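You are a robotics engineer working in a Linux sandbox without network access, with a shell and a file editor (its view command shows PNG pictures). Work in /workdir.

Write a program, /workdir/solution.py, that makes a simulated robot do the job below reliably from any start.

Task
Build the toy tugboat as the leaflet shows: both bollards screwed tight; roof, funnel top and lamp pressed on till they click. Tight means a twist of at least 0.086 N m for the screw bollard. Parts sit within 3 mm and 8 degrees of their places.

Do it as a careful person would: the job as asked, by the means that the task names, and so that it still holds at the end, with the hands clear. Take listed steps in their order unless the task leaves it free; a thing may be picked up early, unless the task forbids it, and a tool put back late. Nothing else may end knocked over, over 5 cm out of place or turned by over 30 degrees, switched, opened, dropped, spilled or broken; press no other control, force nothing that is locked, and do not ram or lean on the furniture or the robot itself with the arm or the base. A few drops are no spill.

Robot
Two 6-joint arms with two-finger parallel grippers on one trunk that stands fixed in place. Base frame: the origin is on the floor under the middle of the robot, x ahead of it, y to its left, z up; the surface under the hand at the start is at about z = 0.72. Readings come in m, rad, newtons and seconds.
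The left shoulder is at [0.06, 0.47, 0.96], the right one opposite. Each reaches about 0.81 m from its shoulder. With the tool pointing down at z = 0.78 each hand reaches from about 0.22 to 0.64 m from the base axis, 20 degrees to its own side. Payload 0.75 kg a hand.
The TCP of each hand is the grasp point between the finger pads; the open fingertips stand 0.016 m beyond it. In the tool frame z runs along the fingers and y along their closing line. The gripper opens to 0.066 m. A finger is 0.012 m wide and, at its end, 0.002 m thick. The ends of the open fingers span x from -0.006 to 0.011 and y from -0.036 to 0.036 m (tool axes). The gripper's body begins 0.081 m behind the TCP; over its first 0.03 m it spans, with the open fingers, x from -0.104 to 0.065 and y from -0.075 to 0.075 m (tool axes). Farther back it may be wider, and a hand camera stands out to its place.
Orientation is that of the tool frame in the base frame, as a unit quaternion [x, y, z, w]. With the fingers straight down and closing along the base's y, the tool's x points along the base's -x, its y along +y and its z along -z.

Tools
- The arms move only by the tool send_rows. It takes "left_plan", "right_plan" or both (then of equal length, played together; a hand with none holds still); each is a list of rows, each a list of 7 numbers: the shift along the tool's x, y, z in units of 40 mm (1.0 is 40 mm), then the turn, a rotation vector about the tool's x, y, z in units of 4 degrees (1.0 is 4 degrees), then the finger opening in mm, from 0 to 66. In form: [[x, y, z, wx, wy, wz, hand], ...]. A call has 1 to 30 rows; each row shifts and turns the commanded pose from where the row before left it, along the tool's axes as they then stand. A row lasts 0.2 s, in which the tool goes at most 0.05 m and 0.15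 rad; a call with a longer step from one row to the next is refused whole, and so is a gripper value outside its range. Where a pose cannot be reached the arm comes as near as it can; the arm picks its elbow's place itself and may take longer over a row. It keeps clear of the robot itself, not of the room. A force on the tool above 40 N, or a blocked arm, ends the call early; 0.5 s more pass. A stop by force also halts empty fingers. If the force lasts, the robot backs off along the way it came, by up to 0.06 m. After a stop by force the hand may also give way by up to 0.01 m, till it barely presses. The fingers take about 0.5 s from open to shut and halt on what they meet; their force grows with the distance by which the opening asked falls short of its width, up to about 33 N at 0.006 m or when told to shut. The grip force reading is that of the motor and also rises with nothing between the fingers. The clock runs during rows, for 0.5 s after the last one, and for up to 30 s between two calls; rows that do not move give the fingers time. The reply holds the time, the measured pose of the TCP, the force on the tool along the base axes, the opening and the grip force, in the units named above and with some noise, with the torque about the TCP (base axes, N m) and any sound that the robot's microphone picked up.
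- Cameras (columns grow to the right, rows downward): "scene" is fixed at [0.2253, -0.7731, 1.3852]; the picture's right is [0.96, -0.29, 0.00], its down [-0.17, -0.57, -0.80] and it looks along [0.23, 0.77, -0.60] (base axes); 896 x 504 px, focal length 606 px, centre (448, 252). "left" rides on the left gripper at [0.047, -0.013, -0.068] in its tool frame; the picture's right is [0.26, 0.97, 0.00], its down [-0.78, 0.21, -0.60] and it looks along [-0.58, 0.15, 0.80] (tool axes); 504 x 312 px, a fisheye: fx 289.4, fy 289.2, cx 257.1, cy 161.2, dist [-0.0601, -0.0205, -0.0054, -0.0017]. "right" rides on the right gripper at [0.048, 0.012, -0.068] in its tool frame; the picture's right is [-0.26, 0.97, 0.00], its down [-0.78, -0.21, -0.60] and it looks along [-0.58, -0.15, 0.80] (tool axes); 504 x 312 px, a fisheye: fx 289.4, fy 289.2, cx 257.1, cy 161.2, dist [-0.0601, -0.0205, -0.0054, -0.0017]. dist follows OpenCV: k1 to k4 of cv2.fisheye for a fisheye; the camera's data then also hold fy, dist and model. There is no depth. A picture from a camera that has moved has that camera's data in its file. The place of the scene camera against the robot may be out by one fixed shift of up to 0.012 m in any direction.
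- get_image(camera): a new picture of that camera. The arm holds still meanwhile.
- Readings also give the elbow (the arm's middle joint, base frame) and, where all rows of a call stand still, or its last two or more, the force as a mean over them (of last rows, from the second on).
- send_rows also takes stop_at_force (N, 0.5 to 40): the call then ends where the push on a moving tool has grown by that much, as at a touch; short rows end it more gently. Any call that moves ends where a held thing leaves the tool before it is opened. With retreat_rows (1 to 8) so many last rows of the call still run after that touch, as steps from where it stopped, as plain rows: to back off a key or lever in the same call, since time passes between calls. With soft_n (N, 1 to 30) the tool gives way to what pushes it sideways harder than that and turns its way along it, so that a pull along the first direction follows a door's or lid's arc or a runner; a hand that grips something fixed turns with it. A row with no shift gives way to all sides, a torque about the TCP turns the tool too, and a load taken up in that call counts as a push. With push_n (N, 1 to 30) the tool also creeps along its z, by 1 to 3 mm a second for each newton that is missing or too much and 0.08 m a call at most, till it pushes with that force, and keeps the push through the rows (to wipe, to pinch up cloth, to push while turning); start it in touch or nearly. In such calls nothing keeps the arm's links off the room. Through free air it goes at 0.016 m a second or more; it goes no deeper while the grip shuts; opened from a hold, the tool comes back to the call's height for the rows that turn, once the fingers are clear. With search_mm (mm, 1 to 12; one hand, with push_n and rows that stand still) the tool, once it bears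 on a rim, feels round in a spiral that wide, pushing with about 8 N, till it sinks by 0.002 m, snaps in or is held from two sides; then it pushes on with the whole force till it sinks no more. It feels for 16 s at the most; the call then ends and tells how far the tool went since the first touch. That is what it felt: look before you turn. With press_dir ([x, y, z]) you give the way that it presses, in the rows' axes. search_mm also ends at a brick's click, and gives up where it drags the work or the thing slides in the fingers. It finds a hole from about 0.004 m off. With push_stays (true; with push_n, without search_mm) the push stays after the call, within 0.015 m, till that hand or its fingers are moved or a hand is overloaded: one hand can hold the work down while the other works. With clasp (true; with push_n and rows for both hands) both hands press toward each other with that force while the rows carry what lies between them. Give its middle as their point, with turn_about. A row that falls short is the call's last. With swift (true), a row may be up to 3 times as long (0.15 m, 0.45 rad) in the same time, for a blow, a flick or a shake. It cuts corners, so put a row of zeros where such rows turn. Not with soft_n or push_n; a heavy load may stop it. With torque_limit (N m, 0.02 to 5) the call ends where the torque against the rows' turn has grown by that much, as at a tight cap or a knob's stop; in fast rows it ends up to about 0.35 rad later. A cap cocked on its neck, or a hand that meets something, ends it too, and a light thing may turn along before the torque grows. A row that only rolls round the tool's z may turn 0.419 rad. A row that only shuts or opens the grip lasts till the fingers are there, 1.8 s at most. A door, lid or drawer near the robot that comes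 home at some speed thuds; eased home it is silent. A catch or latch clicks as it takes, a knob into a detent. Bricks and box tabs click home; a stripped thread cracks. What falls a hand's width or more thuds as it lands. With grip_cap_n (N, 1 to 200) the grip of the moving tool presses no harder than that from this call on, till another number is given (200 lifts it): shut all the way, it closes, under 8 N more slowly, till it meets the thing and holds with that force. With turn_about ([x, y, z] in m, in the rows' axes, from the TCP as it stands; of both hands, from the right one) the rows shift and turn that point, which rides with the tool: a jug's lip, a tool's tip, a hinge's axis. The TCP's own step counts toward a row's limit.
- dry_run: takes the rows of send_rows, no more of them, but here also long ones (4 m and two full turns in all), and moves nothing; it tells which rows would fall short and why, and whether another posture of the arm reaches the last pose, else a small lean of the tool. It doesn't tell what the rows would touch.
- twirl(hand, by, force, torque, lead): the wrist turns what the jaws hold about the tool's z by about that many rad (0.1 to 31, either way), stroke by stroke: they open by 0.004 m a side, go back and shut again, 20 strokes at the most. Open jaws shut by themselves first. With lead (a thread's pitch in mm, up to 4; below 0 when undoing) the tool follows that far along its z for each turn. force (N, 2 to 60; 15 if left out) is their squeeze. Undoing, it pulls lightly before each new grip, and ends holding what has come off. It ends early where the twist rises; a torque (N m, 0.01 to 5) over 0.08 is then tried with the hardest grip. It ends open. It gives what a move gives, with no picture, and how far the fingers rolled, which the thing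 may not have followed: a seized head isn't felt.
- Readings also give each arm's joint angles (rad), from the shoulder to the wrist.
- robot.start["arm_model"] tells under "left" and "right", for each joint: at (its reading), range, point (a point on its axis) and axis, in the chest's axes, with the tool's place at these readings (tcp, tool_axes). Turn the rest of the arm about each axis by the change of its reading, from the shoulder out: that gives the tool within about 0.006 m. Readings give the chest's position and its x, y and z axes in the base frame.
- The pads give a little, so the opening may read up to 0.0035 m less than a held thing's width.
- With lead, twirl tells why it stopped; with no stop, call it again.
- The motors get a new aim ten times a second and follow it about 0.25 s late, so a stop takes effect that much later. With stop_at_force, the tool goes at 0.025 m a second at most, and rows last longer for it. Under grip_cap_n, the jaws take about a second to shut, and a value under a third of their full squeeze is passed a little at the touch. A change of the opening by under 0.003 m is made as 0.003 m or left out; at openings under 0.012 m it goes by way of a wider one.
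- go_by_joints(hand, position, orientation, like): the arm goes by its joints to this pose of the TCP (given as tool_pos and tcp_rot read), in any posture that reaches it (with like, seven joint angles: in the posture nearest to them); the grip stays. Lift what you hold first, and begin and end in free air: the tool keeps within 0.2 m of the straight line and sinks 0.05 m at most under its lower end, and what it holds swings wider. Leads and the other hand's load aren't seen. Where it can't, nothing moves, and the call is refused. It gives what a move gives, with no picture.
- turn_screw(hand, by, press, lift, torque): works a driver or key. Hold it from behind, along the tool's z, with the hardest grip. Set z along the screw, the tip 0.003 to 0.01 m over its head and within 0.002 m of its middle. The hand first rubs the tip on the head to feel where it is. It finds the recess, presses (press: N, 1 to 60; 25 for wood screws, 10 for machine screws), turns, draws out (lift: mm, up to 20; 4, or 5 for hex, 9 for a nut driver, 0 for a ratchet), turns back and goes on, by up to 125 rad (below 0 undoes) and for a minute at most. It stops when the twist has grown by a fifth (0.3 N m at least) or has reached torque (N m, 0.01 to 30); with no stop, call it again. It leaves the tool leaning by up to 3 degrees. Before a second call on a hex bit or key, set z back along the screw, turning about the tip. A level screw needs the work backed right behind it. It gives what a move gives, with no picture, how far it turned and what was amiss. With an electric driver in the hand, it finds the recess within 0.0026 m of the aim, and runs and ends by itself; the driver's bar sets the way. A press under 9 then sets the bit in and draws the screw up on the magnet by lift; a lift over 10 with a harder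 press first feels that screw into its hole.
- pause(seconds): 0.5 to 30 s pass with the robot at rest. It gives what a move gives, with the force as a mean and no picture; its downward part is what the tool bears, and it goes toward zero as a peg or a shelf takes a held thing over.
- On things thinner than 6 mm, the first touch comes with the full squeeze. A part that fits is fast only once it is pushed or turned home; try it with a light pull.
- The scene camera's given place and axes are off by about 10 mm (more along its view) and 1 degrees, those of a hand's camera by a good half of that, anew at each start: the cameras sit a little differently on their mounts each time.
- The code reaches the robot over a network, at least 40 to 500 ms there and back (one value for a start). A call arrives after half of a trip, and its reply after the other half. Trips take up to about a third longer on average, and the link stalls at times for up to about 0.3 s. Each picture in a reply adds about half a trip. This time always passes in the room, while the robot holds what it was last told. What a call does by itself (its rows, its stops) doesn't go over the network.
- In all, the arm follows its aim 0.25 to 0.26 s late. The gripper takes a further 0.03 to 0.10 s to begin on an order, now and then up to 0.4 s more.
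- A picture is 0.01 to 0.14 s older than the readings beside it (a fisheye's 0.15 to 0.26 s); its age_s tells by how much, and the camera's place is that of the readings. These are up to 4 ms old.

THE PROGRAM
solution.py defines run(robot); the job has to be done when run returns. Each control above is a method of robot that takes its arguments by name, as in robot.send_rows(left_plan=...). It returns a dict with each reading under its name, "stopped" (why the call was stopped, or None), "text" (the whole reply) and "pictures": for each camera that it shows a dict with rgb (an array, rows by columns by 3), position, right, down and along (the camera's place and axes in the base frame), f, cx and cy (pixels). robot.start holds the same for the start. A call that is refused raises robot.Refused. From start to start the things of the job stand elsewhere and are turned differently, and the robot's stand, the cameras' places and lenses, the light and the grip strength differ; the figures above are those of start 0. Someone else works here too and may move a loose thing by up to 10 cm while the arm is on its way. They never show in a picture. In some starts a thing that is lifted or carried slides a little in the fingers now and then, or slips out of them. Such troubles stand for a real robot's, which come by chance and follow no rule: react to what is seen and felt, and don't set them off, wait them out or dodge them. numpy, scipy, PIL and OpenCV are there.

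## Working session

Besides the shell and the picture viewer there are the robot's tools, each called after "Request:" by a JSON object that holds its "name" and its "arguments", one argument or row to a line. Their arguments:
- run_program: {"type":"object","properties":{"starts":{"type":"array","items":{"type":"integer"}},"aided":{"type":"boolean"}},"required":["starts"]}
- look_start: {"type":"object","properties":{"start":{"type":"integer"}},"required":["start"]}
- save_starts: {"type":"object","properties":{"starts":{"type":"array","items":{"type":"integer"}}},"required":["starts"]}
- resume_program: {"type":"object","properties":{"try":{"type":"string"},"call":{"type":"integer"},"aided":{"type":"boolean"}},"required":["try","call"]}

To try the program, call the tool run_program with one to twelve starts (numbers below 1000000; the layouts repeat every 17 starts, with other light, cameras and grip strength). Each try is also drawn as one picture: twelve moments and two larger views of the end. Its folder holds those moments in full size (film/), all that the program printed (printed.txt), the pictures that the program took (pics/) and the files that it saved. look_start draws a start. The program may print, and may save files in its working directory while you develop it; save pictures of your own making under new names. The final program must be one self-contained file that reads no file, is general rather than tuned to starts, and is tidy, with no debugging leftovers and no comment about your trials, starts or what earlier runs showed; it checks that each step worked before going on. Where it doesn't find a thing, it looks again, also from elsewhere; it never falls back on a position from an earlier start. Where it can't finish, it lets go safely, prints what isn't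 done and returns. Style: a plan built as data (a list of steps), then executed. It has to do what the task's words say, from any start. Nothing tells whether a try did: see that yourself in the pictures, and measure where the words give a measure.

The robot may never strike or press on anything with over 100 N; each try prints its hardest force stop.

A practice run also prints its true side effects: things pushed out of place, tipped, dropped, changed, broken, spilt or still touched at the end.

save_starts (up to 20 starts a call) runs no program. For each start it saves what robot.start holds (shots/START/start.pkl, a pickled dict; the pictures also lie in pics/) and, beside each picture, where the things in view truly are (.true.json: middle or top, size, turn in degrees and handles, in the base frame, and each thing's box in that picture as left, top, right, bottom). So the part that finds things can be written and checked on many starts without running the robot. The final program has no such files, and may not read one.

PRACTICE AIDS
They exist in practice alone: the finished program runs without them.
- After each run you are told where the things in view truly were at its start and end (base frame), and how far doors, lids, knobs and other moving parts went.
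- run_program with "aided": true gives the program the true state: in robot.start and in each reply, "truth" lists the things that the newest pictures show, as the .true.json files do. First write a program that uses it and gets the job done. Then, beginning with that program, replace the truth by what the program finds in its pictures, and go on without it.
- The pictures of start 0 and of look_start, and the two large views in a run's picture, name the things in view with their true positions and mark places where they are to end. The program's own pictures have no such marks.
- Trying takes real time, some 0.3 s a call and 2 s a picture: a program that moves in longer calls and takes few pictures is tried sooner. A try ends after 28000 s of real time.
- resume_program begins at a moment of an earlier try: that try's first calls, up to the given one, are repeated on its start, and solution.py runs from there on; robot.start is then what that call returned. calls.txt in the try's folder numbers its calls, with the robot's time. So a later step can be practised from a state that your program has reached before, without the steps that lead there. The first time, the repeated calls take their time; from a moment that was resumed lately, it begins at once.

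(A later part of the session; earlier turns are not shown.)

Request:
{"name": "run_program", "arguments": {
  "starts": [1,2,3,4,5,8,9,10,11],
  "aided": true
}}

```text
start 1: the program ran to its end; ended at 376 s after 232 calls; force stops 0; side effects: tg deck is still touched; tg bollard is still touched; picture: runs/031_start1/film.png
truly, at the start (base frame, m): ballast weight middle [0.569, 0.376, 0.738], turned 92.0 degrees; ballast weight middle [0.345, 0.267, 0.738], turned 82.0 degrees; toy tug deck middle [0.355, 0.035, 0.737], turned -89.0 degrees; toy tug cabin middle [0.582, -0.277, 0.771], turned 68.0 degrees; wheelhouse middle [0.485, -0.17, 0.746], turned -88.0 degrees; red funnel ring middle [0.389, -0.212, 0.735], turned -137.0 degrees; white funnel ring middle [0.287, -0.132, 0.735], turned -12.0 degrees; red funnel ring middle [0.374, -0.286, 0.735], turned 46.0 degrees; toy mast middle [0.325, -0.192, 0.761], turned -83.0 degrees; pennant middle [0.594, -0.143, 0.737], turned -27.0 degrees; life ring middle [0.356, 0.377, 0.733], turned -117.0 degrees; toy barrel middle [0.523, 0.228, 0.742], turned -24.0 degrees; life ring middle [0.411, 0.339, 0.733], turned -21.0 degrees; toy barrel middle [0.3, 0.311, 0.742], turned -54.0 degrees; paddle wheel middle [0.487, 0.299, 0.751], turned -34.0 degrees; screw bollard middle [0.285, 0.38, 0.738], turned -15.0 degrees
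truly, at the end (base frame, m): toy tug deck middle [0.613, 0.098, 0.783], turned -85.0 degrees; toy tug cabin middle [0.582, -0.277, 0.771], turned 68.0 degrees; wheelhouse middle [0.485, -0.17, 0.746], turned -88.0 degrees; red funnel ring middle [0.389, -0.212, 0.735], turned -138.0 degrees; white funnel ring middle [0.288, -0.131, 0.735], turned -12.0 degrees; red funnel ring middle [0.374, -0.286, 0.735], turned 45.0 degrees; toy mast middle [0.326, -0.191, 0.761], turned -83.0 degrees; pennant middle [0.594, -0.143, 0.737], turned -27.0 degrees; life ring middle [0.356, 0.377, 0.733], turned -117.0 degrees; toy barrel middle [0.523, 0.228, 0.742], turned -24.0 degrees; life ring middle [0.411, 0.339, 0.733], turned -21.0 degrees; toy barrel middle [0.3, 0.311, 0.742], turned -54.0 degrees; paddle wheel middle [0.487, 0.299, 0.751], turned -34.0 degrees; screw bollard middle [0.285, 0.38, 0.738], turned -14.0 degrees; screw bollard middle [0.605, 0.208, 0.797], turned -149.0 degrees; wheelhouse roof middle [0.49, -0.287, 0.739], turned -101.0 degrees
FAILED aft bollard TypeError("can't multiply sequence by non-int of type 'numpy.bool'")
fore bollard: the left arm was stopped: stopped in row 9 (left hand): the arm was blocked; the commanded pose is now the measured one
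fore bollard: something is in the way of the bollard
fore bollard: something is in the way of the bollard
FAILED fore bollard Setback('fore bollard keeps going wrong')
TIME UP
undone ['aft bollard', 'fore bollard', 'port barrel', 'starboard barrel', 'port life ring', 'starboard life ring', 'cabin', 'lower red funnel ring', 'white funnel ring', 'upper red funnel ring', 'funnel top', 'wheelhouse', 'roof', 'mast', 'pennant', 'lamp', 'paddle wheel'] astray []

start 2: the program ran to its end; ended at 390 s after 253 calls; force stops 2, the hardest at 45 N; side effects: tg deck is still touched; tg bollard is still touched; picture: runs/031_start2/film.png
truly, at the start (base frame, m): ballast weight middle [0.56, 0.228, 0.738], turned -50.0 degrees; ballast weight middle [0.505, 0.298, 0.738], turned 143.0 degrees; toy tug deck middle [0.305, 0.085, 0.737], turned -89.0 degrees; toy tug cabin middle [0.534, -0.188, 0.771], turned -126.0 degrees; wheelhouse middle [0.564, -0.022, 0.746], turned -97.0 degrees; red funnel ring middle [0.464, -0.098, 0.735], turned 79.0 degrees; white funnel ring middle [0.377, -0.206, 0.735], turned -84.0 degrees; red funnel ring middle [0.297, -0.239, 0.735], turned -114.0 degrees; toy mast middle [0.275, -0.142, 0.761], turned -83.0 degrees; pennant middle [0.232, -0.257, 0.737], turned 94.0 degrees; life ring middle [0.512, 0.426, 0.733], turned 161.0 degrees; toy barrel middle [0.427, 0.288, 0.742], turned -32.0 degrees; life ring middle [0.261, 0.328, 0.733], turned -161.0 degrees; toy barrel middle [0.443, 0.333, 0.742], turned 110.0 degrees; paddle wheel middle [0.342, 0.297, 0.751], turned 179.0 degrees; screw bollard middle [0.335, 0.426, 0.738], turned 132.0 degrees
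truly, at the end (base frame, m): toy tug deck middle [0.52, 0.105, 0.794], turned -107.0 degrees; toy tug cabin middle [0.534, -0.188, 0.771], turned -126.0 degrees; red funnel ring middle [0.464, -0.098, 0.734], turned 79.0 degrees; white funnel ring middle [0.377, -0.206, 0.735], turned -84.0 degrees; red funnel ring middle [0.296, -0.241, 0.734], turned -114.0 degrees; toy mast middle [0.275, -0.142, 0.76], turned -83.0 degrees; pennant middle [0.21, -0.264, 0.729], turned 163.0 degrees; life ring middle [0.512, 0.426, 0.733], turned 161.0 degrees; toy barrel middle [0.427, 0.288, 0.741], turned -32.0 degrees; life ring middle [0.261, 0.328, 0.733], turned -161.0 degrees; toy barrel middle [0.443, 0.333, 0.741], turned 110.0 degrees; paddle wheel middle [0.342, 0.297, 0.75], turned 179.0 degrees; screw bollard middle [0.552, 0.21, 0.794], turned 135.0 degrees; screw bollard middle [0.326, 0.362, 0.737], turned -93.0 degrees; wheelhouse roof middle [0.435, -0.21, 0.739], turned -89.0 degrees; funnel top middle [0.235, -0.179, 0.736], turned 91.0 degrees
aft ballast weight: the left arm was stopped: stopped in row 4 (left hand): the held thing left the tool; the commanded pose is now the measured one
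FAILED aft bollard TypeError("can't multiply sequence by non-int of type 'numpy.bool'")
fore bollard: the left arm was stopped: stopped in row 8 (left hand): the arm was blocked; the commanded pose is now the measured one
fore bollard: something is in the way of the bollard
fore bollard: the left arm was stopped: stopped in row 3 (left hand): the force on the tool passed its limit at 45 N (the readings are from after the stop); the commanded pose is now the measured one
FAILED fore bollard Setback('fore bollard keeps going wrong')
TIME UP
undone ['aft bollard', 'fore bollard', 'port barrel', 'starboard barrel', 'port life ring', 'starboard life ring', 'cabin', 'lower red funnel ring', 'white funnel ring', 'upper red funnel ring', 'funnel top', 'wheelhouse', 'roof', 'mast', 'pennant', 'lamp', 'paddle wheel'] astray []

start 3: the program ran to its end; ended at 436 s after 223 calls; force stops 3, the hardest at 49 N; side effects: tg deck is still touched; tg bollard is still touched; picture: runs/031_start3/film.png
truly, at the start (base frame, m): ballast weight middle [0.297, 0.378, 0.738], turned -10.0 degrees; ballast weight middle [0.453, 0.274, 0.738], turned -101.0 degrees; toy tug deck middle [0.355, 0.035, 0.737], turned -89.0 degrees; toy tug cabin middle [0.575, -0.23, 0.771], turned -88.0 degrees; wheelhouse middle [0.395, -0.146, 0.746], turned -171.0 degrees; red funnel ring middle [0.281, -0.19, 0.735], turned -113.0 degrees; white funnel ring middle [0.28, -0.287, 0.735], turned 59.0 degrees; red funnel ring middle [0.608, -0.084, 0.735], turned -30.0 degrees; toy mast middle [0.325, -0.192, 0.761], turned -83.0 degrees; pennant middle [0.453, -0.162, 0.737], turned 50.0 degrees; life ring middle [0.353, 0.37, 0.733], turned -30.0 degrees; toy barrel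 middle [0.555, 0.247, 0.742], turned 93.0 degrees; life ring middle [0.399, 0.264, 0.733], turned 136.0 degrees; toy barrel middle [0.332, 0.286, 0.742], turned 87.0 degrees; paddle wheel middle [0.534, 0.327, 0.751], turned 25.0 degrees; screw bollard middle [0.607, 0.196, 0.738], turned -49.0 degrees
truly, at the end (base frame, m): toy tug deck middle [0.465, 0.006, 0.788], turned -60.0 degrees; toy tug cabin middle [0.575, -0.23, 0.771], turned -88.0 degrees; wheelhouse middle [0.395, -0.146, 0.746], turned -171.0 degrees; red funnel ring middle [0.281, -0.19, 0.735], turned -113.0 degrees; white funnel ring middle [0.28, -0.287, 0.735], turned 59.0 degrees; red funnel ring middle [0.609, -0.084, 0.735], turned -30.0 degrees; toy mast middle [0.325, -0.192, 0.761], turned -83.0 degrees; pennant middle [0.453, -0.162, 0.737], turned 50.0 degrees; life ring middle [0.353, 0.37, 0.733], turned -30.0 degrees; life ring middle [0.399, 0.264, 0.733], turned 136.0 degrees; toy barrel middle [0.332, 0.286, 0.742], turned 87.0 degrees; paddle wheel middle [0.534, 0.327, 0.751], turned 25.0 degrees; screw bollard middle [0.607, 0.196, 0.737], turned -49.0 degrees; screw bollard middle [0.409, 0.1, 0.797], turned 150.0 degrees; wheelhouse roof middle [0.489, -0.274, 0.739], turned -39.0 degrees; funnel top middle [0.325, -0.14, 0.736], turned -94.0 degrees
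FAILED aft bollard TypeError("can't multiply sequence by non-int of type 'numpy.bool'")
fore bollard: the left arm was stopped: stopped in row 17 (left hand): the arm was blocked; the commanded pose is now the measured one
fore bollard: the left arm was stopped: stopped in row 5 (left hand): the force on the tool passed its limit at 46 N (the readings are from after the stop); the commanded pose is now the measured one
fore bollard: the left arm was stopped: stopped in row 4 (left hand): the force on the tool passed its limit at 49 N (the readings are from after the stop); the commanded pose is now the measured one
FAILED fore bollard Setback('fore bollard keeps going wrong')
TIME UP
undone ['aft bollard', 'fore bollard', 'port barrel', 'starboard barrel', 'port life ring', 'starboard life ring', 'cabin', 'lower red funnel ring', 'white funnel ring', 'upper red funnel ring', 'funnel top', 'wheelhouse', 'roof', 'mast', 'pennant', 'lamp', 'paddle wheel'] astray []

start 4: the program ran to its end; ended at 454 s after 245 calls; force stops 3, the hardest at 47 N; side effects: tg deck is still touched; tg bollard is still touched; picture: runs/031_start4/film.png
truly, at the start (base frame, m): ballast weight middle [0.59, 0.372, 0.738], turned 28.0 degrees; ballast weight middle [0.353, 0.279, 0.738], turned -167.0 degrees; toy tug deck middle [0.405, 0.035, 0.737], turned -89.0 degrees; toy tug cabin middle [0.625, -0.23, 0.771], turned -88.0 degrees; wheelhouse middle [0.547, -0.192, 0.746], turned -1.0 degrees; red funnel ring middle [0.455, -0.155, 0.735], turned -86.0 degrees; white funnel ring middle [0.458, -0.265, 0.735], turned 72.0 degrees; red funnel ring middle [0.404, -0.279, 0.735], turned -176.0 degrees; toy mast middle [0.375, -0.192, 0.761], turned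 -83.0 degrees; pennant middle [0.348, -0.243, 0.737], turned -55.0 degrees; life ring middle [0.38, 0.345, 0.733], turned -91.0 degrees; toy barrel middle [0.378, 0.234, 0.742], turned 37.0 degrees; life ring middle [0.436, 0.28, 0.733], turned 70.0 degrees; toy barrel middle [0.556, 0.32, 0.742], turned -20.0 degrees; paddle wheel middle [0.62, 0.292, 0.751], turned -18.0 degrees; screw bollard middle [0.51, 0.363, 0.738], turned -120.0 degrees
truly, at the end (base frame, m): toy tug deck middle [0.515, 0.003, 0.787], turned -64.0 degrees; toy tug cabin middle [0.612, -0.164, 0.771], turned -87.0 degrees; wheelhouse middle [0.547, -0.192, 0.745], turned -1.0 degrees; red funnel ring middle [0.455, -0.155, 0.734], turned -86.0 degrees; white funnel ring middle [0.458, -0.265, 0.734], turned 72.0 degrees; red funnel ring middle [0.404, -0.279, 0.734], turned -176.0 degrees; toy mast middle [0.375, -0.192, 0.76], turned -83.0 degrees; pennant middle [0.348, -0.243, 0.736], turned -55.0 degrees; life ring middle [0.38, 0.345, 0.733], turned -91.0 degrees; toy barrel middle [0.378, 0.234, 0.741], turned 36.0 degrees; life ring middle [0.436, 0.28, 0.733], turned 70.0 degrees; toy barrel middle [0.556, 0.32, 0.741], turned -20.0 degrees; paddle wheel middle [0.62, 0.292, 0.75], turned -18.0 degrees; screw bollard middle [0.466, 0.102, 0.797], turned 75.0 degrees; screw bollard middle [0.485, 0.283, 0.737], turned -164.0 degrees; wheelhouse roof middle [0.535, -0.26, 0.739], turned -89.0 degrees
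FAILED aft bollard TypeError("can't multiply sequence by non-int of type 'numpy.bool'")
fore bollard: the left arm was stopped: stopped in row 13 (left hand): the arm was blocked; the commanded pose is now the measured one
fore bollard: the left arm was stopped: stopped in row 6 (left hand): the force on the tool passed its limit at 47 N (the readings are from after the stop); the commanded pose is now the measured one
fore bollard: the left arm was stopped: stopped in row 5 (left hand): the force on the tool passed its limit at 41 N (the readings are from after the stop); the commanded pose is now the measured one
FAILED fore bollard Setback('fore bollard keeps going wrong')
TIME UP
undone ['aft bollard', 'fore bollard', 'port barrel', 'starboard barrel', 'port life ring', 'starboard life ring', 'cabin', 'lower red funnel ring', 'white funnel ring', 'upper red funnel ring', 'funnel top', 'wheelhouse', 'roof', 'mast', 'pennant', 'lamp', 'paddle wheel'] astray []

start 5: the program ran to its end; ended at 2080 s after 1266 calls; force stops 2, the hardest at 45 N; side effects: none; picture: runs/031_start5/film.png
truly, at the start (base frame, m): ballast weight middle [0.552, -0.019, 0.738], turned 179.0 degrees; ballast weight middle [0.388, 0.139, 0.738], turned 5.0 degrees; toy tug deck middle [0.305, -0.115, 0.737], turned -89.0 degrees; toy tug cabin middle [0.538, -0.407, 0.771], turned 121.0 degrees; wheelhouse middle [0.435, -0.32, 0.746], turned -88.0 degrees; red funnel ring middle [0.548, -0.299, 0.735], turned -75.0 degrees; white funnel ring middle [0.355, -0.429, 0.735], turned -89.0 degrees; red funnel ring middle [0.391, -0.373, 0.735], turned -99.0 degrees; toy mast middle [0.275, -0.342, 0.761], turned -83.0 degrees; pennant middle [0.338, -0.339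, 0.737], turned 134.0 degrees; life ring middle [0.405, 0.199, 0.733], turned -137.0 degrees; toy barrel middle [0.344, 0.109, 0.742], turned 0.0 degrees; life ring middle [0.28, 0.127, 0.733], turned -83.0 degrees; toy barrel middle [0.27, 0.068, 0.742], turned -95.0 degrees; paddle wheel middle [0.525, 0.165, 0.751], turned -89.0 degrees; screw bollard middle [0.501, 0.22, 0.738], turned 5.0 degrees
truly, at the end (base frame, m): toy tug deck middle [0.425, -0.174, 0.787], turned -75.0 degrees; toy tug cabin middle [0.537, -0.407, 0.771], turned 121.0 degrees; wheelhouse middle [0.435, -0.323, 0.746], turned -94.0 degrees; red funnel ring middle [0.548, -0.299, 0.735], turned -75.0 degrees; white funnel ring middle [0.351, -0.431, 0.735], turned -89.0 degrees; red funnel ring middle [0.39, -0.375, 0.735], turned -96.0 degrees; toy mast middle [0.276, -0.342, 0.761], turned -83.0 degrees; pennant middle [0.387, -0.41, 0.733], turned 128.0 degrees; life ring middle [0.475, -0.044, 0.74], turned 161.0 degrees; toy barrel middle [0.502, -0.208, 0.738], turned 10.0 degrees; life ring middle [0.5, -0.04, 0.737], turned -120.0 degrees; toy barrel middle [0.5, -0.174, 0.738], turned -81.0 degrees; paddle wheel middle [0.525, 0.165, 0.751], turned -89.0 degrees; screw bollard middle [0.398, -0.069, 0.8], turned 94.0 degrees; screw bollard middle [0.514, 0.109, 0.738], turned -63.0 degrees; wheelhouse roof middle [0.407, -0.448, 0.739], turned -87.0 degrees
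aft ballast weight: the left arm was stopped: stopped in row 7 (left hand): the held thing left the tool; the commanded pose is now the measured one
FAILED aft bollard TypeError("can't multiply sequence by non-int of type 'numpy.bool'")
fore bollard: the right arm was stopped: stopped in row 8 (right hand): the arm was blocked; the commanded pose is now the measured one
fore bollard: the right arm was stopped: stopped in row 7 (right hand): the force on the tool passed its limit at 45 N (the readings are from after the stop); the commanded pose is now the measured one
fore bollard: the right arm was stopped: stopped in row 8 (right hand): the force on the tool passed its limit at 42 N (the readings are from after the stop); the commanded pose is now the measured one
FAILED fore bollard Setback('fore bollard keeps going wrong')
port barrel: the barrel did not go in
port barrel: the barrel does not sit in its place
port barrel: the barrel does not sit in its place
FAILED port barrel Setback('port barrel keeps going wrong')
starboard barrel: no barrel is to be seen
starboard barrel: no barrel is to be seen
starboard barrel: no barrel is to be seen
FAILED starboard barrel Setback('starboard barrel keeps going wrong')
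port life ring: the life ring does not sit in its place
port life ring: the life ring does not sit in its place
port life ring: no life ring is to be seen
FAILED port life ring Setback('port life ring keeps going wrong')
TIME UP
undone ['aft bollard', 'fore bollard', 'port barrel', 'starboard barrel', 'port life ring', 'starboard life ring', 'cabin', 'lower red funnel ring', 'white funnel ring', 'upper red funnel ring', 'funnel top', 'wheelhouse', 'roof', 'mast', 'pennant', 'lamp', 'paddle wheel'] astray []

start 8: the program ran to its end; ended at 1456 s after 886 calls; force stops 0; side effects: none; picture: runs/031_start8/film.png
truly, at the start (base frame, m): ballast weight middle [0.36, 0.244, 0.738], turned 27.0 degrees; ballast weight middle [0.547, 0.149, 0.738], turned 167.0 degrees; toy tug deck middle [0.355, -0.065, 0.737], turned -89.0 degrees; toy tug cabin middle [0.569, -0.323, 0.771], turned -65.0 degrees; wheelhouse middle [0.485, -0.27, 0.746], turned -88.0 degrees; red funnel ring middle [0.405, -0.255, 0.735], turned -86.0 degrees; white funnel ring middle [0.405, -0.379, 0.735], turned -89.0 degrees; red funnel ring middle [0.602, -0.212, 0.735], turned 152.0 degrees; toy mast middle [0.325, -0.292, 0.761], turned -83.0 degrees; pennant middle [0.387, -0.332, 0.737], turned -179.0 degrees; life ring middle [0.282, 0.278, 0.733], turned -165.0 degrees; toy barrel middle [0.343, 0.198, 0.742], turned 61.0 degrees; life ring middle [0.297, 0.135, 0.733], turned -35.0 degrees; toy barrel middle [0.479, 0.142, 0.742], turned -20.0 degrees; paddle wheel middle [0.575, 0.215, 0.751], turned -89.0 degrees; screw bollard middle [0.288, 0.21, 0.738], turned 57.0 degrees
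truly, at the end (base frame, m): toy tug deck middle [0.512, -0.075, 0.781], turned -89.0 degrees; toy tug cabin middle [0.513, -0.075, 0.821], turned -89.0 degrees; wheelhouse middle [0.514, -0.102, 0.832], turned -89.0 degrees; red funnel ring middle [0.513, -0.049, 0.849], turned -161.0 degrees; white funnel ring middle [0.513, -0.049, 0.835], turned 48.0 degrees; red funnel ring middle [0.513, -0.048, 0.821], turned 123.0 degrees; toy mast middle [0.514, -0.102, 0.89], turned 32.0 degrees; pennant middle [0.513, -0.09, 0.892], turned -83.0 degrees; life ring middle [0.477, 0.0, 0.783], turned 61.0 degrees; toy barrel middle [0.541, -0.146, 0.792], turned -46.0 degrees; life ring middle [0.547, 0.001, 0.783], turned -91.0 degrees; toy barrel middle [0.484, -0.146, 0.792], turned -81.0 degrees; paddle wheel middle [0.511, 0.088, 0.764], turned -89.0 degrees; screw bollard middle [0.512, -0.181, 0.794], turned -39.0 degrees; screw bollard middle [0.51, 0.033, 0.794], turned -95.0 degrees; wheelhouse roof middle [0.514, -0.102, 0.857], turned -89.0 degrees
FAILED aft bollard TypeError("can't multiply sequence by non-int of type 'numpy.bool'")
fore bollard: the right arm was stopped: stopped in row 6 (right hand): the held thing left the tool; the commanded pose is now the measured one
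FAILED fore bollard TypeError("can't multiply sequence by non-int of type 'numpy.bool'")
pennant: the right arm is too short
undone [] astray []

start 9: the program ran to its end; ended at 384 s after 229 calls; force stops 2, the hardest at 46 N; side effects: tg deck is still touched; tg bollard is still touched; picture: runs/031_start9/film.png
truly, at the start (base frame, m): ballast weight middle [0.485, 0.345, 0.738], turned -84.0 degrees; ballast weight middle [0.388, 0.292, 0.738], turned -60.0 degrees; toy tug deck middle [0.355, 0.035, 0.737], turned -89.0 degrees; toy tug cabin middle [0.575, -0.177, 0.771], turned 2.0 degrees; wheelhouse middle [0.485, -0.17, 0.746], turned -88.0 degrees; red funnel ring middle [0.369, -0.176, 0.735], turned -112.0 degrees; white funnel ring middle [0.556, -0.26, 0.735], turned -56.0 degrees; red funnel ring middle [0.615, -0.099, 0.735], turned -7.0 degrees; toy mast middle [0.325, -0.192, 0.761], turned -83.0 degrees; pennant middle [0.623, -0.274, 0.737], turned -155.0 degrees; life ring middle [0.589, 0.374, 0.733], turned -103.0 degrees; toy barrel middle [0.547, 0.226, 0.742], turned 28.0 degrees; life ring middle [0.33, 0.277, 0.733], turned -83.0 degrees; toy barrel middle [0.324, 0.197, 0.742], turned 66.0 degrees; paddle wheel middle [0.575, 0.315, 0.751], turned -89.0 degrees; screw bollard middle [0.363, 0.348, 0.738], turned -126.0 degrees
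truly, at the end (base frame, m): toy tug deck middle [0.51, 0.147, 0.788], turned -83.0 degrees; toy tug cabin middle [0.575, -0.177, 0.771], turned 2.0 degrees; wheelhouse middle [0.485, -0.17, 0.746], turned -88.0 degrees; red funnel ring middle [0.369, -0.176, 0.735], turned -112.0 degrees; red funnel ring middle [0.615, -0.099, 0.735], turned -7.0 degrees; toy mast middle [0.325, -0.192, 0.761], turned -83.0 degrees; pennant middle [0.622, -0.274, 0.737], turned -155.0 degrees; life ring middle [0.589, 0.374, 0.733], turned -103.0 degrees; toy barrel middle [0.535, 0.301, 0.738], turned -107.0 degrees; life ring middle [0.33, 0.277, 0.733], turned -83.0 degrees; toy barrel middle [0.324, 0.197, 0.742], turned 66.0 degrees; paddle wheel middle [0.575, 0.315, 0.751], turned -89.0 degrees; screw bollard middle [0.363, 0.348, 0.738], turned -126.0 degrees; screw bollard middle [0.496, 0.255, 0.794], turned -164.0 degrees; wheelhouse roof middle [0.485, -0.26, 0.739], turned -89.0 degrees; funnel top middle [0.299, -0.148, 0.736], turned 22.0 degrees
FAILED aft bollard TypeError("can't multiply sequence by non-int of type 'numpy.bool'")
fore bollard: the left arm was stopped: stopped in row 9 (left hand): the arm was blocked; the commanded pose is now the measured one
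fore bollard: the left arm was stopped: stopped in row 8 (left hand): the force on the tool passed its limit at 46 N (the readings are from after the stop); the commanded pose is now the measured one
fore bollard: the left arm was stopped: stopped in row 9 (left hand): the force on the tool passed its limit at 40 N (the readings are from after the stop); the commanded pose is now the measured one
FAILED fore bollard Setback('fore bollard keeps going wrong')
TIME UP
undone ['aft bollard', 'fore bollard', 'port barrel', 'starboard barrel', 'port life ring', 'starboard life ring', 'cabin', 'lower red funnel ring', 'white funnel ring', 'upper red funnel ring', 'funnel top', 'wheelhouse', 'roof', 'mast', 'pennant', 'lamp', 'paddle wheel'] astray []

start 10: the program ran to its end; ended at 5447 s after 2632 calls; force stops 0; side effects: none; picture: runs/031_start10/film.png
truly, at the start (base frame, m): ballast weight middle [0.529, 0.327, 0.738], turned -29.0 degrees; ballast weight middle [0.505, 0.247, 0.738], turned 137.0 degrees; toy tug deck middle [0.355, -0.015, 0.737], turned -89.0 degrees; toy tug cabin middle [0.594, -0.317, 0.771], turned -179.0 degrees; wheelhouse middle [0.498, -0.233, 0.746], turned 177.0 degrees; red funnel ring middle [0.358, -0.339, 0.735], turned -160.0 degrees; white funnel ring middle [0.302, -0.335, 0.735], turned -101.0 degrees; red funnel ring middle [0.35, -0.19, 0.735], turned -86.0 degrees; toy mast middle [0.325, -0.242, 0.761], turned -83.0 degrees; pennant middle [0.607, -0.215, 0.737], turned -107.0 degrees; life ring middle [0.318, 0.302, 0.733], turned 19.0 degrees; toy barrel middle [0.343, 0.185, 0.742], turned -160.0 degrees; life ring middle [0.314, 0.241, 0.733], turned 145.0 degrees; toy barrel middle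 [0.415, 0.152, 0.742], turned 10.0 degrees; paddle wheel middle [0.584, 0.201, 0.751], turned -162.0 degrees; screw bollard middle [0.42, 0.32, 0.738], turned -117.0 degrees
truly, at the end (base frame, m): toy tug deck middle [0.414, -0.114, 0.785], turned -115.0 degrees; toy tug cabin middle [0.597, -0.318, 0.771], turned -178.0 degrees; wheelhouse middle [0.498, -0.233, 0.746], turned 177.0 degrees; red funnel ring middle [0.358, -0.339, 0.735], turned -160.0 degrees; white funnel ring middle [0.302, -0.335, 0.735], turned -102.0 degrees; red funnel ring middle [0.33, -0.199, 0.735], turned -95.0 degrees; toy mast middle [0.325, -0.242, 0.761], turned -83.0 degrees; pennant middle [0.607, -0.215, 0.737], turned -107.0 degrees; life ring middle [0.52, 0.034, 0.739], turned 94.0 degrees; toy barrel middle [0.538, -0.099, 0.742], turned 122.0 degrees; life ring middle [0.552, 0.043, 0.737], turned -131.0 degrees; toy barrel middle [0.539, -0.102, 0.77], turned -49.0 degrees; paddle wheel middle [0.584, 0.201, 0.751], turned -162.0 degrees; screw bollard middle [0.337, -0.112, 0.74], turned 30.0 degrees; screw bollard middle [0.46, -0.016, 0.8], turned 75.0 degrees; wheelhouse roof middle [0.485, -0.31, 0.739], turned -89.0 degrees
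aft bollard: the fingers did not close on the bollard
FAILED aft bollard TypeError("can't multiply sequence by non-int of type 'numpy.bool'")
fore bollard: the right arm was stopped: stopped in row 11 (right hand): the arm was blocked; the commanded pose is now the measured one
fore bollard: something is in the way of the bollard
fore bollard: no bollard is to be seen
FAILED fore bollard Setback('fore bollard keeps going wrong')
port barrel: the barrel does not sit in its place
port barrel: the barrel does not sit in its place
port barrel: no barrel is to be seen
FAILED port barrel Setback('port barrel keeps going wrong')
starboard barrel: no barrel is to be seen
starboard barrel: no barrel is to be seen
starboard barrel: no barrel is to be seen
FAILED starboard barrel Setback('starboard barrel keeps going wrong')
port life ring: the life ring does not sit in its place
port life ring: the life ring does not sit in its place
port life ring: no life ring is to be seen
FAILED port life ring Setback('port life ring keeps going wrong')
TIME UP
undone ['aft bollard', 'fore bollard', 'port barrel', 'starboard barrel', 'port life ring', 'starboard life ring', 'cabin', 'lower red funnel ring', 'white funnel ring', 'upper red funnel ring', 'funnel top', 'wheelhouse', 'roof', 'mast', 'pennant', 'lamp', 'paddle wheel'] astray []

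start 11: the program ran to its end; ended at 1815 s after 983 calls; force stops 0; side effects: none; picture: runs/031_start11/film.png
truly, at the start (base frame, m): ballast weight middle [0.367, 0.206, 0.738], turned -95.0 degrees; ballast weight middle [0.578, 0.1, 0.738], turned 26.0 degrees; toy tug deck middle [0.355, -0.115, 0.737], turned -89.0 degrees; toy tug cabin middle [0.589, -0.344, 0.771], turned -143.0 degrees; wheelhouse middle [0.616, -0.15, 0.746], turned 96.0 degrees; red funnel ring middle [0.405, -0.305, 0.735], turned -86.0 degrees; white funnel ring middle [0.381, -0.377, 0.735], turned 148.0 degrees; red funnel ring middle [0.485, -0.323, 0.735], turned 24.0 degrees; toy mast middle [0.325, -0.342, 0.761], turned -83.0 degrees; pennant middle [0.455, -0.438, 0.737], turned -170.0 degrees; life ring middle [0.317, 0.19, 0.733], turned 34.0 degrees; toy barrel middle [0.448, 0.075, 0.742], turned -6.0 degrees; life ring middle [0.501, 0.128, 0.733], turned 56.0 degrees; toy barrel middle [0.358, 0.057, 0.742], turned -173.0 degrees; paddle wheel middle [0.575, 0.165, 0.751], turned -89.0 degrees; screw bollard middle [0.41, 0.195, 0.738], turned -93.0 degrees
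truly, at the end (base frame, m): toy tug deck middle [0.477, -0.143, 0.785], turned -106.0 degrees; toy tug cabin middle [0.589, -0.344, 0.771], turned -144.0 degrees; wheelhouse middle [0.617, -0.148, 0.746], turned 96.0 degrees; red funnel ring middle [0.405, -0.305, 0.735], turned -86.0 degrees; white funnel ring middle [0.381, -0.377, 0.735], turned 148.0 degrees; red funnel ring middle [0.485, -0.323, 0.735], turned 23.0 degrees; toy mast middle [0.325, -0.342, 0.761], turned -83.0 degrees; pennant middle [0.455, -0.438, 0.737], turned -170.0 degrees; life ring middle [0.316, 0.19, 0.733], turned 34.0 degrees; toy barrel middle [0.53, -0.198, 0.77], turned 6.0 degrees; life ring middle [0.501, 0.128, 0.733], turned 56.0 degrees; toy barrel middle [0.535, -0.2, 0.742], turned 124.0 degrees; paddle wheel middle [0.575, 0.165, 0.751], turned -89.0 degrees; screw bollard middle [0.676, -0.161, 0.733], turned -134.0 degrees; screw bollard middle [0.508, -0.038, 0.798], turned 4.0 degrees; wheelhouse roof middle [0.6, -0.442, 0.739], turned 73.0 degrees
aft ballast weight: the ballast weight does not sit in its place
aft ballast weight: there is no way to grip the ballast weight
aft ballast weight: there is no way to grip the ballast weight
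FAILED aft ballast weight Setback('aft ballast weight keeps going wrong')
deck: the deck is not where it was
FAILED aft bollard TypeError("can't multiply sequence by non-int of type 'numpy.bool'")
fore bollard: the right arm was stopped: stopped in row 8 (right hand): the arm was blocked; the commanded pose is now the measured one
fore bollard: something is in the way of the bollard
fore bollard: the bollard does not sit in its place
FAILED fore bollard Setback('fore bollard keeps going wrong')
port barrel: the barrel does not sit in its place
port barrel: the barrel does not sit in its place
port barrel: no barrel is to be seen
FAILED port barrel Setback('port barrel keeps going wrong')
starboard barrel: no barrel is to be seen
starboard barrel: no barrel is to be seen
starboard barrel: no barrel is to be seen
FAILED starboard barrel Setback('starboard barrel keeps going wrong')
TIME UP
undone ['aft ballast weight', 'aft bollard', 'fore bollard', 'port barrel', 'starboard barrel', 'port life ring', 'starboard life ring', 'cabin', 'lower red funnel ring', 'white funnel ring', 'upper red funnel ring', 'funnel top', 'wheelhouse', 'roof', 'mast', 'pennant', 'lamp', 'paddle wheel'] astray []
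```

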